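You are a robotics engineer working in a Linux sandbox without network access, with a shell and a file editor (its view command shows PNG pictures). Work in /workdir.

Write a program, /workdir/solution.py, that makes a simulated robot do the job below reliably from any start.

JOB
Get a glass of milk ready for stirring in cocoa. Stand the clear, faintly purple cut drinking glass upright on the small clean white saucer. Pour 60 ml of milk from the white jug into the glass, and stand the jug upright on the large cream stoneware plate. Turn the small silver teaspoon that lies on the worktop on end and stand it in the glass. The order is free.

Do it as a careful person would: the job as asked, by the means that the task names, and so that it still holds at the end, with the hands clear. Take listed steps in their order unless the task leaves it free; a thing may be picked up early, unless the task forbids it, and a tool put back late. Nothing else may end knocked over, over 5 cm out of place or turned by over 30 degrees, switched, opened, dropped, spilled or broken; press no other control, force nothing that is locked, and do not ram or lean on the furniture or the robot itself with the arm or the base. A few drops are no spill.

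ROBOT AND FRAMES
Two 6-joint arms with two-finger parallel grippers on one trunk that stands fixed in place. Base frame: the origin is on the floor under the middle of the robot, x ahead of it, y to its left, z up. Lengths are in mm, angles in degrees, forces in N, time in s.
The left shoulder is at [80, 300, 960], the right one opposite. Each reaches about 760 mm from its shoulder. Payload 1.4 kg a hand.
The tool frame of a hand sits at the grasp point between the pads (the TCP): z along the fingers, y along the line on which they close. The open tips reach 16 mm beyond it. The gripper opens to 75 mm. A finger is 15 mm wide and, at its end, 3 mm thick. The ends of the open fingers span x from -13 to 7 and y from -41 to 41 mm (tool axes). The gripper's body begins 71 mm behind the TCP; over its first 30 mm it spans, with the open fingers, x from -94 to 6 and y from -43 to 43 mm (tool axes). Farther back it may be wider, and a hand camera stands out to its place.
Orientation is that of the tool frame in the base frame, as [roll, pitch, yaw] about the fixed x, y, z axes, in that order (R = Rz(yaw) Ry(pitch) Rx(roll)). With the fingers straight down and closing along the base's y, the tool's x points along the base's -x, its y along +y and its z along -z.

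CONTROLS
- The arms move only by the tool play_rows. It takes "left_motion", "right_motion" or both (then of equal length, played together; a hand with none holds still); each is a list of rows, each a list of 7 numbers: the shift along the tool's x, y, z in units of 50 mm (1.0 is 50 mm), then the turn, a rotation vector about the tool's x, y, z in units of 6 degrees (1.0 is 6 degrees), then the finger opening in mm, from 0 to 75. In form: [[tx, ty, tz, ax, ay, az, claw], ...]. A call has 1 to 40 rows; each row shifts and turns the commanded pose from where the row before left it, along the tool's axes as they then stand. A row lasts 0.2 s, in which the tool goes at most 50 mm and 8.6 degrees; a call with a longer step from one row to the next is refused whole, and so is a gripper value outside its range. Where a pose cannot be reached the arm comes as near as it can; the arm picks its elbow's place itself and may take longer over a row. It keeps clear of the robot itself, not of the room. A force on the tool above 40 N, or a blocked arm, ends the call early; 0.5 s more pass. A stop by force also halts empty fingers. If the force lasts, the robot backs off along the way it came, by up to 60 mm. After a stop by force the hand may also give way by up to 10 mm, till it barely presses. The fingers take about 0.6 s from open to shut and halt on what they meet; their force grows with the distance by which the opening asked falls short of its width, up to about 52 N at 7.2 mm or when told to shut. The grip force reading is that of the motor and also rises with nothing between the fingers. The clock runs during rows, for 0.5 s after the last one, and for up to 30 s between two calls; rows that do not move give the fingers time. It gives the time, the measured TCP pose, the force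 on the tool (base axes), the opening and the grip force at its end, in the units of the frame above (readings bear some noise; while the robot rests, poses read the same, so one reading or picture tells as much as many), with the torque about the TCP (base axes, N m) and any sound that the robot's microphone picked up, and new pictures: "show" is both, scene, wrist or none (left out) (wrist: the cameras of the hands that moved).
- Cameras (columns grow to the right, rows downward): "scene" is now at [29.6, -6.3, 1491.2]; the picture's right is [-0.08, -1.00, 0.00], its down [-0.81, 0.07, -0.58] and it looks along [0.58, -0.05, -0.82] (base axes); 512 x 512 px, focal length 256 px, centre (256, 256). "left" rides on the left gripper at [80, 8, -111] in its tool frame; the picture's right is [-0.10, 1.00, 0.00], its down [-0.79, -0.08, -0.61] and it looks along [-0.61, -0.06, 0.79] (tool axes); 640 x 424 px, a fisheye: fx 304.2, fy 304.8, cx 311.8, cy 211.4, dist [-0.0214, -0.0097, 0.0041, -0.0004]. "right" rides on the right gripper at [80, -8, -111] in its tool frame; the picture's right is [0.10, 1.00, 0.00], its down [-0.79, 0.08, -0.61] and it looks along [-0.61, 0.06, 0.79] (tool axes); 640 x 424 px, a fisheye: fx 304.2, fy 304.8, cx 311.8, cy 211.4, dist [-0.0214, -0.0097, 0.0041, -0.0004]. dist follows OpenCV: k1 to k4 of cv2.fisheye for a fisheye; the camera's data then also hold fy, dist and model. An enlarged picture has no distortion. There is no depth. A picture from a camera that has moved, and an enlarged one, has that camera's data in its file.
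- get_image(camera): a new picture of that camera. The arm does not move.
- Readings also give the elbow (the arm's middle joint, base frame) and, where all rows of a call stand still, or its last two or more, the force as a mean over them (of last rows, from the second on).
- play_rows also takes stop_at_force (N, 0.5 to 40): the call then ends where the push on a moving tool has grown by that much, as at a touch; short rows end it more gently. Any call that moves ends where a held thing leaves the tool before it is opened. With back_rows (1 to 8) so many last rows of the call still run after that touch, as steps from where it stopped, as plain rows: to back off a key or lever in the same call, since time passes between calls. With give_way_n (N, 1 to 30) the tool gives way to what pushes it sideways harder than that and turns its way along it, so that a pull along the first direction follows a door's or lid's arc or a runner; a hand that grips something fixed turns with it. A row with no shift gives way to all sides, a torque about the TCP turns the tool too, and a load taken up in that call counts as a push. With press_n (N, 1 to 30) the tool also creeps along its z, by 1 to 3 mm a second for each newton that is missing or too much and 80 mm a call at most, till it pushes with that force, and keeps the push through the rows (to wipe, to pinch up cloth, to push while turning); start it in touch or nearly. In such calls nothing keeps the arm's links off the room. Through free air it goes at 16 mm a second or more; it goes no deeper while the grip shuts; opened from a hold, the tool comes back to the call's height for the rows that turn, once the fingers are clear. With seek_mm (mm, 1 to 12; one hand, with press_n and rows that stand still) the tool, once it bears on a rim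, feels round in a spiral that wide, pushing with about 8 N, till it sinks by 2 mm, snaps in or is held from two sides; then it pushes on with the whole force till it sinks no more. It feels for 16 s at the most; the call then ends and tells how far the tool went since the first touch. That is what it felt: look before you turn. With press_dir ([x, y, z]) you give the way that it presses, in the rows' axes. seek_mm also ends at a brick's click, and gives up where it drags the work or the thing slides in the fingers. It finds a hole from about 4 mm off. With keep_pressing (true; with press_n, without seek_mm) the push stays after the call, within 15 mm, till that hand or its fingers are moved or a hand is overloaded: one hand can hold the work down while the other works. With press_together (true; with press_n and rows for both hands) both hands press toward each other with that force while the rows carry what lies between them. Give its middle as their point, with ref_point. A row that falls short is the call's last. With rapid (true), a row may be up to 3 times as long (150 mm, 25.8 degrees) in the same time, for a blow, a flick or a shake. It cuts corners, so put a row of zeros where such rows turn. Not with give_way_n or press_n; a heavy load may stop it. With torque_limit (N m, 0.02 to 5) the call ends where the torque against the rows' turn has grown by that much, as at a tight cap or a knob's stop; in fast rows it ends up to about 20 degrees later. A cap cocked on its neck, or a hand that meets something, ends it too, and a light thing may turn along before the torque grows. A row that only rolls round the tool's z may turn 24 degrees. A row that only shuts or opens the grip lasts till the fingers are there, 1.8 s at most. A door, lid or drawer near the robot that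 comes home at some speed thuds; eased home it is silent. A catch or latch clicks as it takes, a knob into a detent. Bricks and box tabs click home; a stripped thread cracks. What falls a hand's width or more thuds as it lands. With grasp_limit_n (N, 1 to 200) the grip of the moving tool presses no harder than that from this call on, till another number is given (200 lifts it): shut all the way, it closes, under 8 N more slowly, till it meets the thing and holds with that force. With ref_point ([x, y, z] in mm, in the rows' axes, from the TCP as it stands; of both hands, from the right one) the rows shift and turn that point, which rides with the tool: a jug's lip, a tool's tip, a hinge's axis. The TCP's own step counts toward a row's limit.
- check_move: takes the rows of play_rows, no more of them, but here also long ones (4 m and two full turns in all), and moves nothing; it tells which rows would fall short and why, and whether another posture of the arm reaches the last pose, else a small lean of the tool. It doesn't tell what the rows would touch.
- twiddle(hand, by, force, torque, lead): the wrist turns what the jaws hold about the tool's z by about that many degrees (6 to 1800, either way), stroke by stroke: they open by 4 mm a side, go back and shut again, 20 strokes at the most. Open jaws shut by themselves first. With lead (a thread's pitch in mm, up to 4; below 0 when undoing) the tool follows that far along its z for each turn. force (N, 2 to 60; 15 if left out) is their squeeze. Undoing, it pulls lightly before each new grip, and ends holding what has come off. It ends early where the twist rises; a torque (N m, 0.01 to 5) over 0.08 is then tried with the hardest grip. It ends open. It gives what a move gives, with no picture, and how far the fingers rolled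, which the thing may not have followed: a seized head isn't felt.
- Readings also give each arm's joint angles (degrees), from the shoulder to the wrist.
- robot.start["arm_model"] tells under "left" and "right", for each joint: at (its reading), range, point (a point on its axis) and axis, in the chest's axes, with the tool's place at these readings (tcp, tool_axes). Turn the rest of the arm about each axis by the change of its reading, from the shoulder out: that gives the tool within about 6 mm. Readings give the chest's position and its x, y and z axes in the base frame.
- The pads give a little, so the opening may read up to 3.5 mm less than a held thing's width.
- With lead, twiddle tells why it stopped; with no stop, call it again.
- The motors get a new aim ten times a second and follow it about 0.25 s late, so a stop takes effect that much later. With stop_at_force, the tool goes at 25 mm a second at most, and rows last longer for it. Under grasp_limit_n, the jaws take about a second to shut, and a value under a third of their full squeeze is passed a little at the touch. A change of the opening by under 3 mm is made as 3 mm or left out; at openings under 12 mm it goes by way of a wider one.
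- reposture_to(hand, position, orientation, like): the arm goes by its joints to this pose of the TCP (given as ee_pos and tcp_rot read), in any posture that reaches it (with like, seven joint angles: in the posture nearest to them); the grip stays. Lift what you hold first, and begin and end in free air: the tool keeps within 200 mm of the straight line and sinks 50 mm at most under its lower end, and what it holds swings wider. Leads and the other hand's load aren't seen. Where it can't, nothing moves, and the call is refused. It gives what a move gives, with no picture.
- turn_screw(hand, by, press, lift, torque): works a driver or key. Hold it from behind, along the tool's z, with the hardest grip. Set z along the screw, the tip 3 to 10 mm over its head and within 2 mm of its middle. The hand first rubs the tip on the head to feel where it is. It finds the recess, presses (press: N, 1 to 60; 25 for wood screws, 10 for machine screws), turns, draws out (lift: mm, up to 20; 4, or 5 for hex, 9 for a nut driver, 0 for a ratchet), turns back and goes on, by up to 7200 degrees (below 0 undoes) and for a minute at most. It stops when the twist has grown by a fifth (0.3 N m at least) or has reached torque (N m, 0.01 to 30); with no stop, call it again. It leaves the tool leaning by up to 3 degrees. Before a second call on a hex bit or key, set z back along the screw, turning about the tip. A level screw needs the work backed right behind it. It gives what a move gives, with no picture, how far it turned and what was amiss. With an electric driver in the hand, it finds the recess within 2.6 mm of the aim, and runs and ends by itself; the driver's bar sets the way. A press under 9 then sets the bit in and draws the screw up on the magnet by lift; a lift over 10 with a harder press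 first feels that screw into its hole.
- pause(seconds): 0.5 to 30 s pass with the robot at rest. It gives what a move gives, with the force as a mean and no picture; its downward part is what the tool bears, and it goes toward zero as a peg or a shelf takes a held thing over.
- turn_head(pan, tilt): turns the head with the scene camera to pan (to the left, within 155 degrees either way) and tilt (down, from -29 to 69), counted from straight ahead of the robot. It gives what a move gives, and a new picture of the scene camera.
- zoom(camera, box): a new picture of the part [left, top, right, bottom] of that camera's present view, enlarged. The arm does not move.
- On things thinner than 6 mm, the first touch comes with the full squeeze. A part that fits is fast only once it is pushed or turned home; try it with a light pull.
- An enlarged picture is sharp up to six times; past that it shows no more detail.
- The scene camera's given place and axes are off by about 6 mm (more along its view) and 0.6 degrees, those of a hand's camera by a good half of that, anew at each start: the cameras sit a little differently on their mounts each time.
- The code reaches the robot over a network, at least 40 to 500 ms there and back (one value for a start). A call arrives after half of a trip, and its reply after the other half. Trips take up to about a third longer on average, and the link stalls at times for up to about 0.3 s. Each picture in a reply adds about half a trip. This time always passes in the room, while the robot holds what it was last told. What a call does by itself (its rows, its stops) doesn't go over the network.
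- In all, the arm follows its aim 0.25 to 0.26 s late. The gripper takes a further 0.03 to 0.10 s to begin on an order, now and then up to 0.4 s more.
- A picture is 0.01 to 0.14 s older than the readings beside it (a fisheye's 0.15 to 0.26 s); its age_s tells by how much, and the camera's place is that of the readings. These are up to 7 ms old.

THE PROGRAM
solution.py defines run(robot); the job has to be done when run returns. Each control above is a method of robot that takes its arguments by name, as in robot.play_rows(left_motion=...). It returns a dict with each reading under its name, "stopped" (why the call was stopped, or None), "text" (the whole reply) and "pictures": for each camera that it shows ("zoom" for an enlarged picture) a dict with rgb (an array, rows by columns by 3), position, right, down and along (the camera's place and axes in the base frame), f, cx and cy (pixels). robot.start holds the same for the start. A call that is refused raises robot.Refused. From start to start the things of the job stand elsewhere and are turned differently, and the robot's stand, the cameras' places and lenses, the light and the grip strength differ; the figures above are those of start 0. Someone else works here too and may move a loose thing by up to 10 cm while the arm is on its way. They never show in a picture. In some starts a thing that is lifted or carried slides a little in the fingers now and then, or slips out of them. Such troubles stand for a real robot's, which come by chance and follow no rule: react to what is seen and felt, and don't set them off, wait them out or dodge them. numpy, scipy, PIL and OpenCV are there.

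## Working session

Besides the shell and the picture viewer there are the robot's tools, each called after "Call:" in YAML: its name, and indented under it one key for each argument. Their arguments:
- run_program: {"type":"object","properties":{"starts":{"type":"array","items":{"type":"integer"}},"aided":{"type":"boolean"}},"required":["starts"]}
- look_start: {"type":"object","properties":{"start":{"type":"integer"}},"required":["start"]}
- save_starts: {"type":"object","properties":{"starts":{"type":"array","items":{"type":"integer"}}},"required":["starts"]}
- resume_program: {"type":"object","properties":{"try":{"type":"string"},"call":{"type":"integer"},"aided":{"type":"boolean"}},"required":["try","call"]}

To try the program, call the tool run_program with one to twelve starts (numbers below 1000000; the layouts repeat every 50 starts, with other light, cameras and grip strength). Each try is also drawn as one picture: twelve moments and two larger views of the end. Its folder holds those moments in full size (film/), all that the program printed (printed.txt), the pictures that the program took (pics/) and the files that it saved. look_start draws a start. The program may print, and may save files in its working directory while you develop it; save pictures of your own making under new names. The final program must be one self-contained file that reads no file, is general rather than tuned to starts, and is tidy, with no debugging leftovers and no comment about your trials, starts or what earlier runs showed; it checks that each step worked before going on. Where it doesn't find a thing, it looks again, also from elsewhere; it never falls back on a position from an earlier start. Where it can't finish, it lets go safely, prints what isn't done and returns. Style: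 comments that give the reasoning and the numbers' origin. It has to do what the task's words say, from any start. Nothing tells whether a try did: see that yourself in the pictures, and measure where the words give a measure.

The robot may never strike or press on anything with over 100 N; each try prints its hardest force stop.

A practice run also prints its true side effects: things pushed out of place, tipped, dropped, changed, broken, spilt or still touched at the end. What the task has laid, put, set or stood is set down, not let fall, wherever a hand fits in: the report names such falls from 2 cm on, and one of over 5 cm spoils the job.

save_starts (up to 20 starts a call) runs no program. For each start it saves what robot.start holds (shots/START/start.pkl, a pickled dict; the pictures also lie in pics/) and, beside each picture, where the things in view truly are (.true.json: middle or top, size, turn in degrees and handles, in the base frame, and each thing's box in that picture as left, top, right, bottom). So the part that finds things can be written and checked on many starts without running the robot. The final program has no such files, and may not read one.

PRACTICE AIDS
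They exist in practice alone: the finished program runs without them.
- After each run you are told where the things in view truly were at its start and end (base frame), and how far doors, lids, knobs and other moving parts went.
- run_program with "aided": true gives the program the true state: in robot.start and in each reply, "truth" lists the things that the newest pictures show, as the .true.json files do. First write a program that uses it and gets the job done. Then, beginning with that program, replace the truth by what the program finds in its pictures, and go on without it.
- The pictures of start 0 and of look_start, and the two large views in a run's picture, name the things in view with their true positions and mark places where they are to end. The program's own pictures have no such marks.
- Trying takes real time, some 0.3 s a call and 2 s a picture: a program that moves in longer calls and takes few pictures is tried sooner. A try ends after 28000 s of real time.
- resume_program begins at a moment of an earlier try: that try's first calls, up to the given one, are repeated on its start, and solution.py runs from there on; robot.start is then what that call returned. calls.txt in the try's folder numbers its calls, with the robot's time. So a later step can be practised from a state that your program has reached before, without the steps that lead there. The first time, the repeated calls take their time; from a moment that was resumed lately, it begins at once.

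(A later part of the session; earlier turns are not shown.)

```bash
cd /workdir; wc -l src/*; cat src/f_plan.py
```

```text
   178 src/a_head.py
   281 src/b_robot.py
   159 src/c_calibrate.py
   236 src/d_things.py
   159 src/e_room.py
   411 src/f_plan.py
    35 src/g_milk.py
   557 src/h_job.py
  2016 total


# ------------------------------------------------------------------------------------------------
# Planning
# ------------------------------------------------------------------------------------------------
# A grip is the tool's pose in the thing's frame. Choices come as (cost, choice); a cost of 1 is
# about one mild drawback. The fingers slope down, so that the camera under them clears the worktop.

def backed(tool, distance):
    return moved(tool, -distance * tool[:3, 2])


def with_fingertips(grips):
    """The flat grips also 7 mm shorter, for what stands at the very end of the arm's reach."""
    return grips + [(cost + 2, backed(grip, 7)) for cost, grip in grips if grip[2, 2] > -0.4]


# The glass is taken 20 mm under its rim, where it is narrowest and hangs steady.
GLASS_GRIPS = with_fingertips([(abs(pitch - 35) / 12, pose(aim(azimuth, pitch), [0, 0, 90]))
                               for pitch in (35, 27, 43, 20, 50, 12) for azimuth in range(0, 360, 12)])


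def jug_grip(azimuth, pitch):
    """The jug is taken by its neck: its thin handle would pivot between the fingers."""
    return pose(aim(azimuth, pitch), [0, 0, 87])


# From behind, the fingers pass over the handle or, the flatter they are, on both sides of it.
JUG_GRIPS = with_fingertips([(abs(pitch - 38) / 12 + (azimuth > 90) / 2, jug_grip(azimuth, pitch))
                             for pitch, spread in ((38, 44), (46, 44), (29, 33), (20, 22), (12, 22))
                             for azimuth in (*range(-spread, spread + 1, 11), *range(128, 233, 13))])
# For pouring, the fingers pass just over the handle and reach down to the shoulder. Each then bears
# on both shoulder and rim, 35 mm apart, so the tipped jug cannot swing between the pads.
POURING_GRIP = pose(aim(-36, 40), [0, 0, 74])
SKEW = -15.0        # the jug tips a little to the side of its spout, which suits the wrist's range


def spoon_grip(along, azimuth, tilt, lean):
    """A pinch from above whose fingertips, 16 mm beyond the TCP, just rest on the worktop."""
    rotation = rx(lean) @ aim(azimuth, 90 + tilt)
    return pose(rotation, [along, 0, 0] - (18 + 0.1 * abs(tilt)) * rotation[:, 2])


# Pinched 20 to 30 mm from its end, the spoon reaches the glass's floor with the fingers above the rim.
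# There it lies so low that both fingertips have to be on the worktop: they may tilt along it, not lean.
STANDING_GRIPS = [(tilt / 20, spoon_grip(-98 + 0.4 * tilt, 180, tilt, 0)) for tilt in (0, 12, 22, 32)]
# To shift it, its arched neck may be pinched at a lean too. Should it lie upside down, the neck is flat
# on the worktop and the handle rises; so a pinch that misses is followed by one at the other place.
SHIFTING_GRIPS = [[(abs(tilt) / 15 + (lean / 12) ** 2, spoon_grip(along, azimuth, tilt, lean))
                   for azimuth in (0, 180) for tilt in (0, 15, -15, 30, -30, 42, -42)
                   for lean in (0, 12, -12, 24, -24)] for along in (-50, -78)]

GRIPS = {"glass": GLASS_GRIPS, "jug": JUG_GRIPS}
DISH_FOR = {"glass": "saucer", "jug": "plate"}
EASY_GRIP = 4.8             # a dearer pouring grip is worth turning the jug for
EASY_POURING = 5.0          # a dearer pouring is worth moving the glass for
FURTHER_MOVE = 7.0          # the cost of taking a thing up once more

Handling = collections.namedtuple("Handling", "approach opening squeeze widths weight balance")
# The length of the straight approach, the opening for it, the grip's force, the widths that it may
# then read, the weight at the start (N), and where that acts in the thing's frame. A pinch may turn
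# the spoon on its edge, and then reads its thickness, under 2 mm.
HANDLING = {"glass": Handling(110, OPEN, 30, (62, 73), 2.5, (0, 0, 45)),
            "jug": Handling(110, OPEN, 200, (53, 69), 3.5, (0, 0, 40)),
            "spoon": Handling(50, 32, 200, (0.9, 14), 0.2, (-35, 0, 7))}
HIGH_APPROACH = 6.0         # a hand comes in this much too high, lest it brush the jug's handle
SPOON_ABOVE = 122.0         # its tip then hangs 20 mm over the rim
MOST_TILT = 95.0            # the jug is then all but empty

Move = collections.namedtuple("Move", "cost hand name grip target")
Pouring = collections.namedtuple("Pouring", "cost azimuth watch")


def stops_before(name, grip):
    """Where the hand stops to look on its way to a grip. The spoon shows whole from over its middle."""
    stop = backed(grip, HANDLING[name].approach)
    if name == "spoon":
        return [moved(stop, [-50 - apply(grip, [0, 0, 18])[0], 0, 0])]
    return [stop, moved(backed(grip, 65), HIGH_APPROACH * UP)]


def any_yaw(place):
    return [pose(rz(yaw), place) for yaw in range(0, 360, 12)]


def count_like(frame, others):
    """How many of the others lie within 20 mm and 20 degrees."""
    return sum(apart(frame[:3, 3], other[:3, 3]) < 20 and max(gap(frame, other)) < 20 for other in others)


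def cheapest(choices):
    choices = [choice for choice in choices if choice and choice[0] < math.inf]
    return min(choices, key=lambda choice: choice[0], default=None)


def tipped_jug(glass, azimuth, tilt):
    """The jug's frame when it is tipped toward azimuth over the glass at this place.

    The lip comes to 10 mm before the glass's middle while the jug tips to 40 degrees, when even a
    well filled one does not run yet. Its height keeps the belly and the lower finger 10 mm off the rim.
    """
    lip = (glass - np.interp(tilt, [0, 40], [80, 10]) * level(azimuth)
           + np.interp(tilt, [0, 25, 40, 55, 75], [125, 155, 155, 140, 130]) * UP)
    rotation = rz(azimuth) @ ry(tilt) @ rz(SKEW)
    return pose(rotation, lip - rotation @ JUG_LIP)


class Planner:
    """Chooses hands, grips, places and ways. It moves nothing."""

    def __init__(self, arms, room):
        self.arms, self.room = arms, room
        self.tried = []                     # tool poses that were used; a new attempt prefers others
        self.unusable = []                  # frames from which the jug or the spoon had to be moved on
        self.shifting = list(SHIFTING_GRIPS)                    # the first ones are in use

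    def reach_cost(self, hand, poses, needed=3):
        """For a list of poses, or many: nothing while all joints stay 20 degrees inside their ranges.

        Under 10 degrees there is little room left to correct the hand's place and to bear a load.
        """
        least = self.arms[hand].leeway(poses).min(-1)
        return np.where(least < needed, math.inf, np.interp(least, [-5, 3, 6, 10, 20], [24, 6, 3, 0.8, 0]))

    def stance_cost(self, hand, poses, opening, obstacles):
        """The same, and dearer with anything within 25 mm of the hand; endless within 7."""
        cost = self.reach_cost(hand, poses)
        reached = cost < math.inf
        if reached.any():
            discs = discs_at(np.asarray(poses)[reached], hand_parts(opening)).reshape(reached.sum(), -1, 4)
            for margin, extra in ((25, 1), (15, 2), (7, math.inf)):
                cost[reached] += np.where(needed_lift(discs, obstacles, margin) > 0, extra, 0)
        return cost

    def grip_costs(self, hand, name, frames, grips):
        """A table: the cost of gripping a thing in each of these frames (rows) in each of these ways."""
        obstacles, handling = self.room.obstacles(name, "worktop"), HANDLING[name]
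        stances = np.array([[grip, backed(grip, handling.approach), stops_before(name, grip)[-1]] for grip in grips])
        return np.array([self.stance_cost(hand, frame @ stances, handling.opening, obstacles)
                         for frame in frames]).reshape(len(frames), len(grips))

    def picks(self, name, grips):
        """The grips that can be taken now: cost, hand and grip."""
        frame, picks = self.room.things[name], []
        for hand in SIDE:
            costs = self.grip_costs(hand, name, [frame], [grip for _, grip in grips])[0]
            picks += [(cost + extra + 1.5 * count_like(frame @ grip, self.tried), hand, grip)
                      for (cost, grip), extra in zip(grips, costs) if extra < math.inf]
        return picks

    def free_way(self, hand, end, held=None):
        """The way of an empty hand, or one with these held parts, and how deep it cuts into things.

        All joints turn evenly; where something is in between, the shoulder first swings the arm up.
        """
        arm = self.arms[hand]
        parts = hand_parts(arm.opening) if held is None else np.concatenate([hand_parts(arm.opening), held])
        obstacles = self.room.obstacles(*["spoon"] * (held is not None))
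        ways = []
        for swings in ((0, 0), (0, 10), (10, 0), (12, 12), (0, 25), (25, 0), (25, 25), (45, 45)):
            stops = [tool_at(arm.base, joints_for(arm.base, tool) - [0, swing, 0, 0, 0, 0])
                     for tool, swing in zip((arm.goal, end), swings)]
            stops = [arm.goal, *(stop for stop, swing in zip(stops, swings) if swing), end]
            way = [tool for a, b in zip(stops, stops[1:]) for tool in arm.by_joints(a, b)]
            # The ends lie near things on purpose, so the margin grows from there on to 25 mm.
            places = np.array(way)[:, :3, 3]
            from_ends = cdist(places, [arm.goal[:3, 3], end[:3, 3]]).min(1)
            depth = needed_lift(discs_at(way, parts), obstacles, np.minimum(0.25 * from_ends, 25)).max()
            ways.append((depth, way))
            if depth == 0:
                break
        return cheapest(ways)

    def carry_way(self, move, needed=3, slid=0.0):
        """Cost and tool poses for carrying a thing upright to just above its target, or None.

        It passes 14 mm over whatever is beneath, so that little harm is done should it slip, and
        round high things rather than over them. It may have slid so many mm down the fingers.
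        """
        _, hand, name, grip, end = move
        start, bulk = self.room.things[name], self.room.bulk(name)
        parts = np.column_stack([bulk[:, [0, 1, 2, 4]], np.full(len(bulk), slid + 10.0 * (name == "spoon"))])
        fingers = hand_parts(HANDLING[name].widths[1])
        obstacles = self.room.obstacles(name)
        shift, angle = gap(start, end)
        ways = []
        for detour in (0, 50, -50, 100, -100, 160, -160):
            length = math.hypot(shift, 2.3 * detour)
            frames = np.array([start, *straight(start, end, 16 * max(shift, 1) / max(length, 1), 4)])
            bow = detour * np.sin(np.linspace(0, np.pi, len(frames)))
            frames[:, :3, 3] += bow[:, None] * np.cross(UP, level(azimuth_of(end[:3, 3] - start[:3, 3])))
            if frames[:, 0, 3].min() < min(start[0, 3], end[0, 3], self.room.edge + 50) - 1:
                continue
            discs = np.concatenate([discs_at(frames, parts), discs_at(frames @ grip, fingers)], 1)
            lift = needed_lift(discs, obstacles, 14)
            lift = (lift - 12 * np.abs(np.subtract.outer(*[range(len(lift))] * 2))).max(1)      # ramps
            way = [moved(frame, UP * rise) @ grip for frame, rise in zip(frames, lift)]
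            close_calls = np.maximum(needed_lift(discs, obstacles, 28) - lift, 0).mean()
            ways.append((self.reach_cost(hand, way, needed) + length / 300 + angle / 180 + lift.mean() / 20
                         + lift.max() / 40 + close_calls / 30, way))
        return cheapest(ways)

    def move(self, name, picks, targets):
        """The best way to take a thing by one of these picks to one of these frames, or None."""
        targets, moves = [target for target in targets if target[0] < math.inf], []
        for hand, own in itertools.groupby(picks, key=lambda pick: pick[1]):
            own = list(own)
            table = self.grip_costs(hand, name, [frame for _, frame in targets], [grip for *_, grip in own])
            moves += [Move(table[row, column] + targets[row][0] + own[column][0], hand, name, own[column][2],
                           targets[row][1]) for row, column in np.argwhere(table < math.inf)]
        best = sorted(moves, key=lambda move: move.cost)[:150]
        carried = (move._replace(cost=move.cost + way[0]) for move in best if (way := self.carry_way(move)))
        return cheapest(itertools.islice(carried, 10))

    def make_usable(self, name, grips, spots, uses):
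        """The first of up to three moves that leave a thing fit for use, or None.

        Spots are the frames that it can be set down in, uses the costs of using it there. A wrist
        often cannot turn it far enough in one go, so a spot is also worth the best move from it.
        """
        self.unusable.append(self.room.things[name])
        frames = [frame for _, frame in spots]
        staying = np.array([cost + 4 * count_like(frame, self.unusable) for cost, frame in spots])
        table = np.hstack([self.grip_costs(hand, name, frames, [grip for _, grip in grips]) for hand in SIDE])
        taking, worth = table + [cost for cost, _ in grips] * len(SIDE), uses
        for _ in range(2):
            leaving = (table + (staying + worth)[:, None]).min(0, initial=math.inf)
            worth = np.minimum(uses, FURTHER_MOVE + (taking + leaving).min(1))
        targets = [(cost, frame) for cost, frame in zip(staying + worth, frames)
                   if not count_like(frame, self.unusable[-1:])]
        return self.move(name, self.picks(name, grips), targets)

    def spots(self, name, frames, roomy):
        """Cost and frame for setting a thing down: endless within 20 mm of another, nothing if roomy."""
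        bulk, others = self.room.bulk(name), self.room.obstacles(name, "worktop")
        spots = []
        for frame in frames:
            places = apply(frame, bulk[:, :3])
            space = (cdist(places[:, :2], others[:, :2]) - others[:, 3] - bulk[:, 4:]).min()
            free = min(space, (places[:, 0] - bulk[:, 4]).min() - self.room.edge) >= 20
            spots.append((2 * max(0.0, 1 - space / roomy) ** 2 if free else math.inf, frame))
        return spots

    def front(self, depths, ys):
        """Places on the worktop, at these depths behind its edge."""
        return lattice(self.room.edge + np.array(depths), ys, [TOP]).reshape(-1, 3)

    def resting_place(self, move):
        """A move of the held thing to the nearest free spot; the given one, back, is worth 15 cm more."""
        here = self.room.things[move.name]
        frames = [pose(rz(azimuth_of(here[:3, 0])), [*(here[:2, 3] + shift[:2]), TOP]) for shift in grid(120, 20)]
        costs = self.grip_costs(move.hand, move.name, frames, [move.grip])[:, 0] / 4
        spots = [(cost + extra, frame) for (cost, frame), extra in zip(self.spots(move.name, frames, 40), costs)]
        return cheapest(move._replace(cost=cost + apart(here[:3, 3], frame[:3, 3]) / 100, target=frame)
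                        for cost, frame in spots + [(-1.5, move.target)])

    def dish_spots(self, name):
        """The middle of the thing's dish; on the plate's wide flat, also places nearer to the arm."""
        dish = DISH_FOR[name]
        middle = self.room.place(dish) + UP * DISHES[dish].heights[0]
        inward = level(azimuth_of(self.arms["right"].base - middle))
        return [(off / 15, frame) for off in ((0, 25, 50) if dish == "plate" else (0,))
                for frame in any_yaw(middle + off * inward)]

    def onto_dish(self, name):
        return self.move(name, self.picks(name, GRIPS[name]), self.dish_spots(name))

    # The milk -----------------------------------------------------------------------------------

    def pouring_grip_cost(self, frame):
        return (self.grip_costs("right", "jug", [frame], [POURING_GRIP])[0, 0]
                + 1.5 * count_like(frame @ POURING_GRIP, self.tried))

    def jug_uses(self, frames):
        """The cost of pouring from the jug in these frames, which differ in yaw alone."""
        place = frames[0][:3, 3]
        costs = np.array([self.pouring_grip_cost(frame) for frame in frames])
        costs[costs > EASY_GRIP - 1] = math.inf         # it will not stand quite as planned
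        if place[2] == TOP:
            costs += [cost for cost, _ in self.spots("jug", frames, 70)]
        easiest = azimuth_of(place - self.arms["right"].base) + 10 - azimuth_of(POURING_GRIP[:3, 2])
        costs += [abs(wrap(azimuth_of(frame[:3, 0]) - easiest)) / 20 for frame in frames]
        with self.room.supposing("jug", frames[costs.argmin()]):
            works = costs.min() < math.inf and self.pour()
        return costs + (apart(place, self.room.place("plate")) / 200 if works else math.inf)

    def turn_jug(self):
        """A move toward a frame in which the jug can be taken once the glass stands ready for pouring."""
        with self.room.supposing("jug", self.room.things["plate"]):
            ready = [] if self.pouring(self.room.place("glass")) else self.pouring_spots()
        # The flat worktop is the safer place to turn it on, as the plate's rim has to be crossed.
        spots = [(cost / 2 + 2, frame) for cost, frame in self.dish_spots("jug")]
        for place in self.front(range(70, 280, 35), range(-350, 116, 35)):
            spots += self.spots("jug", any_yaw(place), 50)
        spots = [spot for spot in spots if spot[0] < math.inf]
        with self.room.supposing("glass", ready[0][1] if ready else self.room.things["glass"]):
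            uses = [self.jug_uses([frame for _, frame in alike])
                    for _, alike in itertools.groupby(spots, key=lambda spot: tuple(spot[1][:3, 3]))]
        return self.make_usable("jug", JUG_GRIPS, spots, np.concatenate(uses))

    def pouring(self, glass):
        """How the right hand pours into a glass at this place while the left one watches, or None."""
        obstacles = self.room.obstacles("jug", "glass", "worktop")
        arm, choices = self.arms["right"], []
        for azimuth in azimuth_of(glass - arm.base) + np.array([60, 70, 77, 84, 91, 100, 110, 120]):
            tools = [tipped_jug(glass, azimuth, tilt) @ POURING_GRIP for tilt in (0, 40, 65, MOST_TILT)]
            tools.append(moved(tools[0], 30 * UP))      # as the jug arrives over the plate's rim
            stretched = max(0, 50 - joints_for(arm.base, np.array(tools))[:, 2].min()) / 8     # it would pour jerkily
            choices.append((self.stance_cost("right", tools, 64, obstacles) + stretched, azimuth, tools))
        tipping = cheapest(choices)
        taking = self.room.things["jug"] @ POURING_GRIP
        fetching = [backed(taking, HANDLING["jug"].approach), taking, moved(taking, 70 * UP)]
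        watching = tipping and self.watch(glass, arm_balls(arm, fetching + tipping[2], 64))
        return watching and Pouring(tipping[0] + watching[0], tipping[1], watching[1])

    def watch(self, glass, other_arm):
        """Cost and pose for the left camera to look at the milk's level, edge-on from its own height.

        The robot halts an arm that comes within about 20 mm of the other one; twice that is kept.
        """
        obstacles, low_ones = self.room.obstacles("glass"), self.room.obstacles("glass", "worktop")
        choices = []
        for azimuth, distance in itertools.product(range(-85, -14, 10), range(235, 341, 35)):
            eye = glass + UP * 21 - distance * level(azimuth)
            sight = np.array([[(*(glass - run * level(azimuth))[:2], glass[2] + 3, 30)
                               for run in range(40, distance, 25)]])
            tool = pose(aim(azimuth, 22), eye - aim(azimuth, 22) @ [80, 8, -111])
            balls = arm_balls(self.arms["left"], [tool], OPEN)
            space = (cdist(balls[:, :3], other_arm[:, :3]) - balls[:, 3:] - other_arm[:, 3]).min()
            if space > 40 and not needed_lift(sight, low_ones, 0).any():
                choices.append((self.stance_cost("left", [tool], OPEN, obstacles) + max(0, 60 - space) / 10
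                                + (distance - 235) / 70 + abs(azimuth + 45) / 60 + count_like(tool, self.tried), tool))
        return cheapest(choices)

    def pour(self):
        """The pouring, and the move that brings the jug to its beginning; or None."""
        glass = self.room.place("glass")
        pouring = self.pouring_grip_cost(self.room.things["jug"]) < math.inf and self.pouring(glass)
        move = pouring and Move(0, "right", "jug", POURING_GRIP, tipped_jug(glass, pouring.azimuth, 0))
        return (pouring, move) if move and self.carry_way(move) else None

    def pouring_spots(self):
        """Spots on the worktop's front where the glass stands free and can be poured into, the best first."""
        frames = [pose(np.eye(3), place) for place in self.front(range(62, 230, 22), range(-220, 250, 22))]
        spots = [(cost + pouring.cost - (frame[0, 3] - self.room.edge) / 400, frame)
                 for cost, frame in self.spots("glass", frames, 90)
                 if cost < math.inf and (pouring := self.pouring(frame[:3, 3]))]
        return sorted(spots, key=lambda spot: spot[0])

    def glass_for_pouring(self):
        """A move of the glass to one of these spots, or None."""
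        picks, best = self.picks("glass", GLASS_GRIPS), None
        for cost, frame in self.pouring_spots()[:24]:
            if best and best.cost < cost + 4:           # an easy move costs that much
                break
            with self.room.supposing("glass", frame):
                works = self.pour()
            targets = [(cost, each) for each in any_yaw(frame[:3, 3])]
            best = cheapest([best, works and self.move("glass", picks, targets)])
        return best

    # The spoon ----------------------------------------------------------------------------------

    def spoon_parts(self, grip):
        """Balls around the held spoon, in the tool frame."""
        bulk = self.room.bulk("spoon")
        return np.column_stack([apply(inverse(grip), bulk[:, :3] + 7 * UP), bulk[:, 4], bulk[:, 4]])

    def spoon_to_glass(self, picks):
        """A move that hangs the spoon in the glass, with its tip 3 mm over the floor, or None.

        Hung at a slant, it lets tilted fingers reach farther.
        """
        obstacles = self.room.obstacles("spoon", "glass")
        middle = self.room.place("glass") + UP * (GLASS_FLOOR + 3 + 62)
        moves = []
        for (cost, hand, grip), yaw, slant in itertools.product(picks, range(0, 360, 10), (0, 10)):
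            rotation = rz(yaw) @ ry(90 - slant)
            target = pose(rotation, middle - rotation @ [SPOON_EDGE[-1, 0] - 62, 0, 7])
            tool = target @ grip
            poses = [moved(tool, UP * SPOON_ABOVE), tool, moved(backed(tool, 75), UP * 20)]
            aside = abs(wrap(azimuth_of(tool[:3, 2]) - azimuth_of(middle - self.arms[hand].base)))
            if aside < 80 and tool[2, 2] < 0.05:
                moves.append(Move(cost + self.stance_cost(hand, poses, 32, obstacles) + aside / 60 + slant / 8,
                                  hand, "spoon", grip, target))
        return cheapest(moves)

    def spoon_spots(self, ys):
        """Free spots for the spoon, with its middle near the worktop's front but not at the brink."""
        frames = [pose(rz(yaw), middle + 49 * level(yaw))
                  for middle in self.front(range(50, 191, 20), ys) for yaw in range(0, 360, 10)]
        return [(cost + max(0.0, self.room.edge + 70 - apply(frame, [[0, 0, 0], [-98, 0, 0]])[:, 0].min()) / 25, frame)
                for cost, frame in self.spots("spoon", frames, 100) if cost < math.inf]

    def turn_spoon(self):
        """A move toward a frame in which a hand can take the spoon so as to stand it in the glass."""
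        spots = self.spoon_spots(range(-250, 451, 50))
        uses = np.full(len(spots), math.inf)
        for hand, (cost, grip) in itertools.product(SIDE, STANDING_GRIPS):
            if move := self.spoon_to_glass([(cost, hand, grip)]):
                pinches = self.grip_costs(hand, "spoon", [frame for _, frame in spots], [grip])[:, 0]
                uses = np.minimum(uses, move.cost + 1.5 * pinches)      # it will not lie quite as planned
        here = self.room.place("spoon")
        return self.make_usable("spoon", self.shifting[0],
                                [(cost + apart(here, frame[:3, 3]) / 300, frame) for cost, frame in spots], uses)

    def spoon_aside(self):
        """A move that takes the spoon out of the space for pouring, to the left; None if it is there."""
        if "spoon" not in self.room.things or apply(self.room.things["spoon"], [-49, 0, 0])[1] > 270:
            return None
        return self.move("spoon", self.picks("spoon", self.shifting[0]), self.spoon_spots(range(300, 501, 50)))
```

```bash
cd /workdir; sed -n 1,330p src/h_job.py
```

```text
# ------------------------------------------------------------------------------------------------
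# The job
# ------------------------------------------------------------------------------------------------

# Parked, the hands are out of the scene camera's view of the worktop.
PARK = {"left": pose(aim(45, 55), [330, 560, 1120]), "right": pose(aim(-30, 55), [330, -470, 1120])}

# Poses of the left hand (x, y, z, azimuth, pitch, roll), mirrored for the right one. They lie above
# all that stands on the front of a worktop. Those for the calibration turn every wrist joint widely.
CALIBRATION_POSES = [(360, 360, 1110, -20, 50, 0), (470, 370, 1110, -50, 45, 20), (560, 310, 1100, 5, 35, 0),
                     (540, 190, 1105, -35, 40, -65), (450, 140, 1100, -40, 45, 0), (400, 150, 1100, 10, 60, 0),
                     (400, 220, 1100, 15, 55, 75), (380, 280, 1100, -25, 58, -75), (470, 260, 1080, -5, 62, 0),
                     (480, 300, 1130, 15, 35, -40)]
LOOKOUTS = [(330, 330, 1100, 0, 68, 0), (340, 170, 1100, -30, 68, 0), (480, 240, 1100, -20, 55, 0)]

# The least score of a true fit; the likeliest wrong places score well under these.
SURE = {"glass": 0.38, "jug": 0.45, "spoon": 0.22, "saucer": 0.5, "plate": 0.5}
SURELY_OUTSIDE = 0.33                       # the same for a spoon that was seen in the glass
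MOVED = 110.0                               # someone else moves a thing by up to 10 cm


def mirrored(hand, x, y, z, azimuth, pitch, roll):
    return pose(aim(azimuth * SIDE[hand], pitch, roll * SIDE[hand]), [x, y * SIDE[hand], z])


def box_around(place, reach, height):
    return lattice((-reach, reach), (-reach, reach), (0, height)).reshape(-1, 3) + place


class Job:
    """Looks, takes the next step that the worktop's state calls for, parks the hands, and looks again."""

    def __init__(self, robot):
        self.robot = robot
        self.body = Body(robot)
        self.arms = self.body.arms
        self.room = Room()
        self.plan = Planner(self.arms, self.room)
        self.held = None                    # the move that brings the held thing back to where it stood
        self.snug = (0.0, 0.0)              # the openings between which it has not slid
        self.near = {}                      # for a hand among the things: how to open, how far to back out
        self.milk = 0.0                     # ml, as last measured
        self.dry_pours = 0                  # that ended with the jug tipped fully and milk still missing
        self.calibrated = False
        self.view = None                    # of the last survey
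        self.spoon_taken = False            # toward the glass, since that survey
        self.refuted = []                   # frames in which a close look did not find the thing

    # Getting ready ------------------------------------------------------------------------------

    def unfold(self):
        """The hands may hang before the worktop's edge: they rise there, and only then go out."""
        self.body.play({hand: straight(arm.goal, moved(arm.goal, UP * max(0, 1000 - arm.goal[2, 3])), 30)
                        for hand, arm in self.arms.items()})
        self.body.play({hand: arm.by_joints(arm.goal, tool_at(
            arm.base, [joints_for(arm.base, arm.goal)[0], -10, 85, 75, 0, 0])) for hand, arm in self.arms.items()})
        for hand in SIDE:
            self.body.resync(hand)
        self.body.head_picture = self.robot.turn_head(pan=0, tilt=48)["pictures"]["scene"]

    def both_to(self, poses, **options):
        """Both hands, high over the worktop, to these poses; they rest there for a sharp picture."""
        self.body.play({hand: arm.by_joints(arm.goal, poses[hand]) + [poses[hand]] * 3
                        for hand, arm in self.arms.items()}, **options)

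    def calibrate(self):
        self.both_to(PARK)
        head_view = self.whole_view(1000, 1120, 720)
        shots = []
        for numbers in CALIBRATION_POSES:
            self.both_to({hand: mirrored(hand, *numbers) for hand in SIDE}, show="wrist")
            reply = self.body.reply
            shots += [(hand, reply, details(self.body.hand_view(hand, reply["pictures"][hand]), 450))
                      for hand in SIDE]
        self.both_to(PARK)
        calibrate(self.body, head_view, shots)
        self.calibrated = True

    # Looking ------------------------------------------------------------------------------------

    def whole_view(self, x=860, z=1010, focal=660):
        """The scene camera's view of the worktop as far as x and z, at nearly a pixel a millimetre."""
        return self.body.head_view([(NEAR[0], y, TOP) for y in (-600, 560)] + [(x, 0, z)], focal)

    def find(self, name, finder, low=NEAR, high=FAR):
        """Search a view for a thing between two corners; note and return its frame, or None."""
        fits = finder.search(low, high, TOP, 24 if name == "spoon" else 6)
        if name in self.room.things:        # near where it is expected a poorer fit will do, the more so right there
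            fits.append(finder.refine(self.room.things[name], range(0, 360, 6)))
            fits = [(score + 0.2 * SURE[name] * np.less(apart(frame[:3, 3], self.room.place(name)), [12, MOVED]).sum(),
                     frame) for score, frame in fits]
        fits = [(score - 0.06 * count_like(frame, self.refuted), frame) for score, frame in fits
                if frame[0, 3] > self.room.edge]
        score, frame = max(fits, key=lambda fit: fit[0], default=(0.0, np.eye(4)))
        NOTE('find', name, score, frame)
        if score < (SURELY_OUTSIDE if name == "spoon" and self.room.spoon_in_glass else SURE[name]):
            return None
        self.room.things[name] = frame
        return frame

    def seat(self, name, finder):
        """One picture does not tell near from high: slide a thing along its ray till it stands on its dish."""
        found = self.room.things[name]
        if self.room.seated(found)[2, 3] > TOP:
            middle = apply(found, 50 * UP)
            sight = unit(finder.view.eye - middle)
            frames = [self.room.seated(moved(found, shift)) for shift in grid(36, 3)]
            frame = min(frames, key=lambda each: np.linalg.norm(np.cross(apply(each, 50 * UP) - middle, sight)))
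            self.room.things[name] = finder.refine(frame, range(0, 360, 6))[1]

    def survey(self):
        """Find all things and the clutter. Each thing that is found is left out for the next ones."""
        room, view = self.room, self.whole_view()
        middle = np.array([550, 0, TOP])
        finders, missing, before = {}, [], dict(room.things)
        for name in ("glass", "jug", "plate", "saucer"):
            finders[name] = Finder(view, name, middle)
            if self.find(name, finders[name]) is None:
                missing.append(name)
                room.things.pop(name, None)
            else:
                room.hide(view, name)
        for name, dish in DISH_FOR.items():
            if name in missing:
                continue
            # A thing on a dish's rim may tip it up. The dish is looked for again once that is lifted.
            if (dish in missing and dish in before
                    and apart(room.place(name), before[dish][:3, 3]) < DISHES[dish].radii[-1] + FOOT):
                room.things[dish] = before[dish]
                missing.remove(dish)
            self.seat(name, finders[name])
        if "plate" in room.things:
            room.edge = front_edge(view, min(room.place(name)[0] - room.bulk(name)[0, 4] / 2
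                                             for name in room.things if name != "spoon"))
        if self.spoon_taken and "glass" in room.things:
            room.spoon_in_glass = mouth_changed(self.view, view, room.place("glass"))
        self.view, self.spoon_taken = view, False
        front = [room.edge + 15, -400], [room.edge + 330, FAR[1]]
        if self.find("spoon", Finder(view, "spoon", middle), *front) is not None:
            room.spoon_in_glass = False
            room.hide(view, "spoon")
        else:
            room.things.pop("spoon", None)
            missing += ["spoon"] * (not room.spoon_in_glass)
        room.set_clutter(find_clutter(view, room.edge))
        for name in missing:
            if not self.look_around(name) and name != "spoon":      # without it, the rest can be done
                raise Trouble(f"the {name} is not to be seen")

    def look_around(self, name):
        """Search for a thing with the hands' cameras; tell whether it was found."""
        for numbers in LOOKOUTS:
            self.both_to({hand: mirrored(hand, *numbers) for hand in SIDE}, show="wrist")
            for hand in SIDE:
                view = self.body.hand_view(hand, self.body.reply["pictures"][hand])
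                for other in set(self.room.things) - set(DISHES):
                    self.room.hide(view, other)
                middle = view.eye + 230 * level(numbers[3] * SIDE[hand])
                finder = Finder(view, name, np.r_[middle[:2], TOP])
                if self.find(name, finder, middle[:2] - (150, 220), middle[:2] + 220) is not None:
                    if name in DISH_FOR:
                        self.seat(name, finder)
                    self.both_to(PARK)
                    return True
        self.both_to(PARK)
        return False

    def confirm(self, name, view):
        """A thing's frame if it is still where it was seen, so that no place nearby fits clearly better.

        The view corrects its place across the line of sight; along it, a picture tells little.
        """
        frame, place = self.room.things[name], self.room.place(name)
        for other in {"glass", "jug"} & set(self.room.things) - {name}:
            if name in DISHES or apart(self.room.place(other), view.eye) < apart(place, view.eye):
                self.room.hide(view, other)
        finder, yaws = Finder(view, name, place), range(-6, 7, 3)
        sight = unit(view.eye - place - UP * BULK[name][0][3] / 2)
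        fits = [finder.refine(pose(frame[:3, :3], other), yaws, sight)
                for other in [place, *finder.candidates(place - MOVED, place + MOVED, place[2], 4)]]
        score, found = max([fit for fit in fits if gap(fit[1], frame)[0] < 14] + fits[:1], key=lambda fit: fit[0])
        rival = max(fit[0] for fit in fits)
        NOTE('confirm', name, score, found, view=view, was=frame, rival=rival)
        if score < max(rival - 0.1, 0.2):
            return None
        shift = found[:3, 3] - place
        rotation = (found if name == "spoon" else frame)[:3, :3]        # the jug's yaw shows best from above
        return pose(rotation, place + (shift - sight * (shift @ sight)) * [1, 1, 0])

    def look_closely(self, hand, name):
        frame = self.confirm(name, self.body.hand_view(hand))
        if frame is None:
            self.refuted.append(self.room.things[name])
            raise Trouble(f"the {name} is not where it was seen")
        self.room.things[name] = frame

    def stayed(self, name):
        """Whether a thing is at its known place, by the scene camera; if not, that finds the new one."""
        place = self.room.place(name)
        view = self.body.head_view(box_around(place, self.room.bulk(name)[0, 4] + 15, BULK[name][0][3]), 720)
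        if (frame := self.confirm(name, view)) is not None:
            self.room.things[name] = frame
            return True
        view = self.whole_view()
        self.room.hide(view, self.held.name)
        finder = Finder(view, name, place)
        if self.find(name, finder, place - MOVED, place + MOVED) is not None:
            return False
        if finder.shown(self.room.things[name]) > 0.5:
            raise Trouble(f"the {name} is not where it was seen")
        return True                         # an arm hides its place, and it is nowhere else

    # Handling -----------------------------------------------------------------------------------

    def go(self, hand, end, mm=20.0, rest=0):
        """Straight to a pose, mm a row."""
        self.body.play({hand: straight(self.arms[hand].goal, end, mm) + [end] * rest})

    def travel(self, hand, end, held=None):
        depth, way = self.plan.free_way(hand, end, held)
        if depth > 10 and end is not PARK[hand]:
            raise Trouble(f"the {hand} hand has no free way")
        self.body.play({hand: way + [end]})

    def set_fingers(self, hand, opening, **options):
        self.arms[hand].opening = opening
        self.body.play({hand: [self.arms[hand].goal] * 2}, **options)

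    def weight(self, name):
        gained = {"glass": self.milk / 100 + 0.2 * self.room.spoon_in_glass, "jug": -self.milk / 100}
        return HANDLING[name].weight + gained.get(name, 0.0)

    def holds(self, move):
        low, high = HANDLING[move.name].widths
        return self.arms[move.hand].opening == 0 and low < self.body.width(move.hand) < high

    def has_slid(self):
        return not self.snug[0] < self.body.width(self.held.hand) < self.snug[1]

    def check_hold(self):
        if not self.holds(self.held):
            raise Trouble(f"the {self.held.name} is not in the fingers")
        if self.has_slid():
            raise Trouble(f"the {self.held.name} has slid in the fingers")

    def approach(self, move):
        """Look at the thing from close by, and once more just before the fingers reach it."""
        hand, name, handling = move.hand, move.name, HANDLING[move.name]
        self.arms[hand].opening = handling.opening
        stops = stops_before(name, move.grip)
        self.travel(hand, self.room.things[name] @ stops[0])
        self.look_closely(hand, name)
        for stop in stops[1:]:
            self.go(hand, self.room.things[name] @ stop, rest=1)
            self.near[hand] = handling.opening, handling.approach / 2
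            self.look_closely(hand, name)
        tool = self.room.things[name] @ move.grip
        self.near[hand] = handling.opening, handling.approach
        self.go(hand, moved(backed(tool, 0.4 * handling.approach), HIGH_APPROACH * UP), 15)
        self.body.settle(hand, 1.5)
        off = apply(inverse(self.arms[hand].goal), self.body.tool(hand)[:3, 3])
        if abs(off[1]) > 4 or np.linalg.norm(off) > 9:
            raise Trouble(f"the {hand} hand does not get to the {name}")
        # The soft arm turns 10 mm too deep into some 2 N, which keeps the fingertips on the worktop.
        self.go(hand, moved(tool, -10 * UP) if name == "spoon" else tool, 0.1 * handling.approach)
        if name != "spoon":
            self.body.settle(hand, 2.5, 1)
        NOTE('at grip', name, hand, self.body.tool(hand), tool)

    def take(self, move):
        """Grip a thing; return the move with the grip as it has turned out."""
        hand, name, arm, handling = move.hand, move.name, self.arms[move.hand], HANDLING[move.name]
        self.plan.tried.append(self.room.things[name] @ move.grip)
        self.approach(move)
        self.set_fingers(hand, 0, grasp_limit_n=handling.squeeze)
        if not self.holds(move):
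            if name == "spoon":
                self.plan.shifting.reverse()
            raise Trouble(f"the {name} is not in the fingers")
        # Glass and jug taper, so a slide changes the opening: by 0.7 mm for 5 to 9 mm, and by twice
        # as much on the jug's shoulder. Their slope may also lift the closing hand.
        slack = 9 if name == "spoon" else 1.4 if move.grip is POURING_GRIP else 0.7
        self.snug = (self.body.width(hand) - slack, self.body.width(hand) + slack)
        frame = self.room.things[name]
        if name != "spoon":
            move = move._replace(grip=moved(move.grip, UP * (self.body.tool(hand) - frame @ move.grip)[2, 3]))
        NOTE('gripped', self.body.width(hand), move.grip[2, 3].round())
        self.held = move._replace(target=frame)
        arm.load, arm.load_at = self.weight(name), apply(inverse(move.grip), handling.balance)
        return move

    def carry(self, move):
        """Bring the held thing to just above its target, feeling every 8 cm that it hangs right."""
        hand, name, slid = move.hand, move.name, self.has_slid()
        planned = self.plan.carry_way(move, -5, 25 * slid)
        if not planned:
            raise Trouble(f"there is no way to carry the {name}")
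        way = planned[1]
        legs = [way[first:first + 5] for first in range(1, len(way), 5)]
        for leg in [straight(self.arms[hand].goal, way[0], 6) + way[:1], *legs]:
            self.body.play({hand: leg})
            self.room.things[name] = leg[-1] @ inverse(move.grip)
            NOTE('leg', self.body.width(hand), (self.body.tool(hand) - leg[-1])[:3, 3])
            self.body.settle(hand, 9, 1)
            if not slid:
                self.check_hold()
        self.body.settle(hand, 2)

    def feel_down(self, hand, tool):
        """Sink toward a pose till the tool stays behind, as the held thing has landed; return where that is."""
        for goal in straight(self.arms[hand].goal, tool, 5):
            self.body.play({hand: [goal]})
            if (self.body.tool(hand) - goal)[2, 3] > 8:         # friction alone holds it back by up to 5 mm
                return moved(tool, UP * (self.body.tool(hand) - tool)[2, 3])
        return tool

    def set_down(self, move):
        """Lower the held thing, leave its weight to what it stands on, let go and back out."""
        hand, arm, tool = move.hand, self.arms[move.hand], move.target @ move.grip
        if self.has_slid():                 # it hangs lower than it did, by up to 30 mm
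            tool = self.feel_down(hand, tool)
        self.go(hand, moved(tool, UP), 5)
        arm.load = 0.0
        self.go(hand, moved(tool, -2 * UP), rest=1)
        NOTE('at set', move.name, hand, self.body.tool(hand), tool)
        self.room.things[move.name] = move.target
        self.let_go(hand)
```

```bash
cd /workdir; sed -n 330,560p src/h_job.py
```

```text
    def let_go(self, hand):
        opening, distance = self.near[hand]
        self.held, self.arms[hand].load = None, 0.0
        self.set_fingers(hand, opening)
        del self.near[hand]
        self.go(hand, backed(self.arms[hand].goal, distance), 12)

    def deliver(self, move):
        """Carry the held thing to its target; over a dish, set it down only once that is seen to be there."""
        dish = move.target[2, 3] > TOP and DISH_FOR[move.name]
        for _ in range(3):
            self.carry(move)
            if not dish:
                return self.set_down(move)
            seen = self.room.place(dish)
            if self.stayed(dish):
                correction = (self.room.place(dish) - seen) * [1, 1, 0]
                return self.set_down(move._replace(target=moved(move.target, correction)))
            move = self.onto_dish()
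        raise Trouble(f"the {dish} does not stay in its place")

    def onto_dish(self):
        """A move of the held thing onto its dish."""
        _, hand, name, grip, _ = self.held
        move = self.plan.move(name, [(0, hand, grip)], self.plan.dish_spots(name))
        if not move:
            raise Trouble(f"the {DISH_FOR[name]} is out of reach")
        return move

    def park(self):
        """The right hand goes first, as the watching left one lies under that arm."""
        for hand in ("right", "left"):
            if gap(self.arms[hand].goal, PARK[hand])[0] > 20:
                self.travel(hand, PARK[hand])
                self.body.resync(hand)

    def put_away(self, attempt):
        """Set the held thing down on a safe spot; if that has failed thrice, right where it is."""
        move, arm = self.held, self.arms[self.held.hand]
        here, arm.load = arm.goal @ inverse(move.grip), self.weight(move.name)
        if move.name == "spoon":
            if gap(here, move.target)[0] > 30:          # first out of the glass, should it hang in it
                self.go(move.hand, moved(arm.goal, UP * np.interp(arm.goal[2, 3], [1000, 1020, 1160], [20, 140, 0])))
                self.travel(move.hand, moved(move.target @ move.grip, 45 * UP), self.plan.spoon_parts(move.grip))
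            self.spoon_taken = False
        elif attempt < 3:
            self.room.things[move.name] = here
            move = self.plan.resting_place(move)
            if apart(here[:3, 3], move.target[:3, 3]) > 3:
                self.carry(move)
        else:
            move = move._replace(target=self.room.seated(here))
        self.set_down(move)

    def recover(self):
        """After a trouble: put down what is still held, get the hands clear, and tell if that worked."""
        for attempt in range(5):
            try:
                if self.held and self.holds(self.held) and attempt < 4:
                    self.put_away(attempt)
                for hand in list(self.near):
                    self.let_go(hand)
                self.park()
                return True
            except (Trouble, self.robot.Refused) as trouble:
                print("Trouble:", trouble)
        return False

    # The steps ----------------------------------------------------------------------------------

    def shift(self, move):
        self.deliver(self.take(move))

    def stand_spoon(self, move):
        hand, arm = move.hand, self.arms[move.hand]
        self.take(move)
        self.spoon_taken = True
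        self.go(hand, backed(arm.goal, 50), 8)
        for _ in range(3):
            self.check_hold()
            self.travel(hand, moved(move.target @ move.grip, UP * SPOON_ABOVE), self.plan.spoon_parts(move.grip))
            self.body.settle(hand)
            if self.stayed("glass"):
                break
            move = self.plan.spoon_to_glass([(0, hand, move.grip)])
            if not move:
                raise Trouble("the glass is out of reach")
        self.check_hold()
        self.go(hand, moved(move.target @ move.grip, UP * 15), 12)
        self.body.settle(hand, 2, 1)
        self.go(hand, move.target @ move.grip, 5)
        self.held, arm.load = None, 0.0
        self.room.spoon_in_glass = True
        del self.room.things["spoon"], self.near[hand]
        self.set_fingers(hand, 32)
        self.go(hand, moved(backed(arm.goal, 75), UP * 20), 12)

    def pour(self, pouring, move):
        self.arms["left"].opening = OPEN
        self.plan.tried.append(pouring.watch)
        self.travel("left", pouring.watch)
        self.body.settle("left")
        move = self.take(move)
        if self.confirm("glass", self.body.hand_view("left")) is None:      # the right arm may hide it from above
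            raise Trouble("the glass has been moved")
        self.carry(move)
        if not self.stayed("glass"):
            raise Trouble("the glass has been moved")
        self.fill(pouring.azimuth)
        self.deliver(self.onto_dish())

    def gauge(self):
        """A function that measures the milk with the left camera, from where that now is."""
        glass = self.room.place("glass")
        pixels = self.body.hand_view("left").pixels(box_around(glass, 34, 45))
        half = np.ptp(pixels, axis=0).max() / 2
        box = [round(value) for value in (*(pixels.mean(0) - half), *(pixels.mean(0) + half))]

        def measure():
            picture = self.robot.zoom(camera="left", box=box)["pictures"]["zoom"]
            wall = unrolled_wall(self.body.hand_view("left", picture), glass)
            NOTE('wall', self.jug_tilt(), wall, self.body.width('right'))
            self.milk = read_milk(wall)
            NOTE('milk', '%.1f' % self.milk)
        return measure

    def jug_tilt(self):
        return math.degrees(math.acos(min(1.0, (self.arms["right"].goal @ inverse(self.held.grip))[2, 2])))

    def tip(self, azimuth, tilt, step):
        """Tip the jug about its lip to this tilt, by step degrees a row."""
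        tilts = np.linspace(self.jug_tilt(), tilt, int(abs(tilt - self.jug_tilt()) / step) + 2)[1:]
        self.body.play({"right": [tipped_jug(self.room.place("glass"), azimuth, each) @ self.held.grip
                                  for each in tilts]})

    def fill(self, azimuth):
        """Tip the jug a little at a time, each time by less than the missing milk calls for.

        What runs out at a tilt is what the jug cannot hold there, so the flow ends by itself.
        """
        measure, reached = self.gauge(), 44.0
        measure()
        while self.milk < MILK - 3 and reached < MOST_TILT:
            try:
                for tilt in (20, 40):
                    self.tip(azimuth, tilt, 3)
                    self.body.settle("right", 3)
                    self.check_hold()
                self.tip(azimuth, reached, 3)
                while self.milk < MILK + RIPPLES - 2 and reached < MOST_TILT:       # a step adds 3 to 5 ml
                    self.check_hold()
                    reached += np.clip(0.75 * (MILK + RIPPLES - self.milk) / ML_PER_DEGREE, 0.5, 4)
                    self.tip(azimuth, min(reached, MOST_TILT), 1.5)
                    self.robot.pause(seconds=2.5)
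                    measure()
            finally:
                self.arms["right"].load = self.weight("jug")
                self.tip(azimuth, 0, 4)
            measure()
        self.dry_pours += self.milk < MILK - 3

    def stands_on_dish(self, name):
        """Whether the thing stands so far within its dish that the slope tilts it by under 6 degrees."""
        dish, within = DISH_FOR[name], {"glass": 14, "jug": 64}[name]
        return {name, dish} <= set(self.room.things) and apart(self.room.place(name), self.room.place(dish)) < within

    def undone(self):
        """What is left of the job, as far as it was seen."""
        parts = {"the glass is not on the saucer": self.stands_on_dish("glass"),
                 f"the glass holds {self.milk:.0f} ml of milk": self.milk > MILK - 5,
                 "the jug is not on the plate": self.stands_on_dish("jug"),
                 "the spoon is not in the glass": self.room.spoon_in_glass}
        return [part for part, done in parts.items() if not done]

    def toward_milk(self):
        """Pour, or make ready for it: the jug has to be turned right, and the glass near and free."""
        plan = self.plan
        easy = plan.pouring_grip_cost(self.room.things["jug"]) < EASY_GRIP
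        if move := not easy and plan.turn_jug():
            return self.shift(move)
        pour = plan.pour()
        move = (not pour or pour[0].cost > EASY_POURING) and plan.glass_for_pouring()
        if pour and not (move and apart(move.target[:3, 3], self.room.place("glass")) > 30):
            return self.pour(*pour)
        if move := move or easy and plan.turn_jug() or plan.spoon_aside():
            return self.shift(move)
        raise Trouble("there is no room for pouring")

    def step(self):
        """Do the next thing. The saucer may be too far back for pouring, so the glass goes there last."""
        plan = self.plan
        if self.milk <= MILK - 5 and self.dry_pours < 2:
            return self.toward_milk()
        if move := not self.stands_on_dish("jug") and plan.onto_dish("jug"):
            return self.shift(move)
        if "spoon" in self.room.things:
            if move := plan.spoon_to_glass(plan.picks("spoon", STANDING_GRIPS)):
                return self.stand_spoon(move)
            if move := plan.turn_spoon():
                return self.shift(move)
        if move := not self.stands_on_dish("glass") and plan.onto_dish("glass"):
            return self.shift(move)
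        raise Trouble("no next step is within reach")


def run(robot):
    job = Job(robot)
    in_a_row = 0
    for _ in range(32):                     # a smooth job takes six to eight rounds
        try:
            if not job.calibrated:
                job.unfold()
                job.calibrate()
            job.survey()
            if not job.undone():
                print(f"Done; the glass holds {job.milk:.0f} ml of milk.")
                return
            job.step()
            job.park()
            in_a_row = 0
        except (Trouble, robot.Refused) as trouble:
            print("Trouble:", trouble)
            NOTE("TROUBLE", str(trouble)[:90])
            in_a_row += 1
            if not job.recover() or in_a_row == 8:
                break
    print("Not done:", "; ".join(job.undone()))
```

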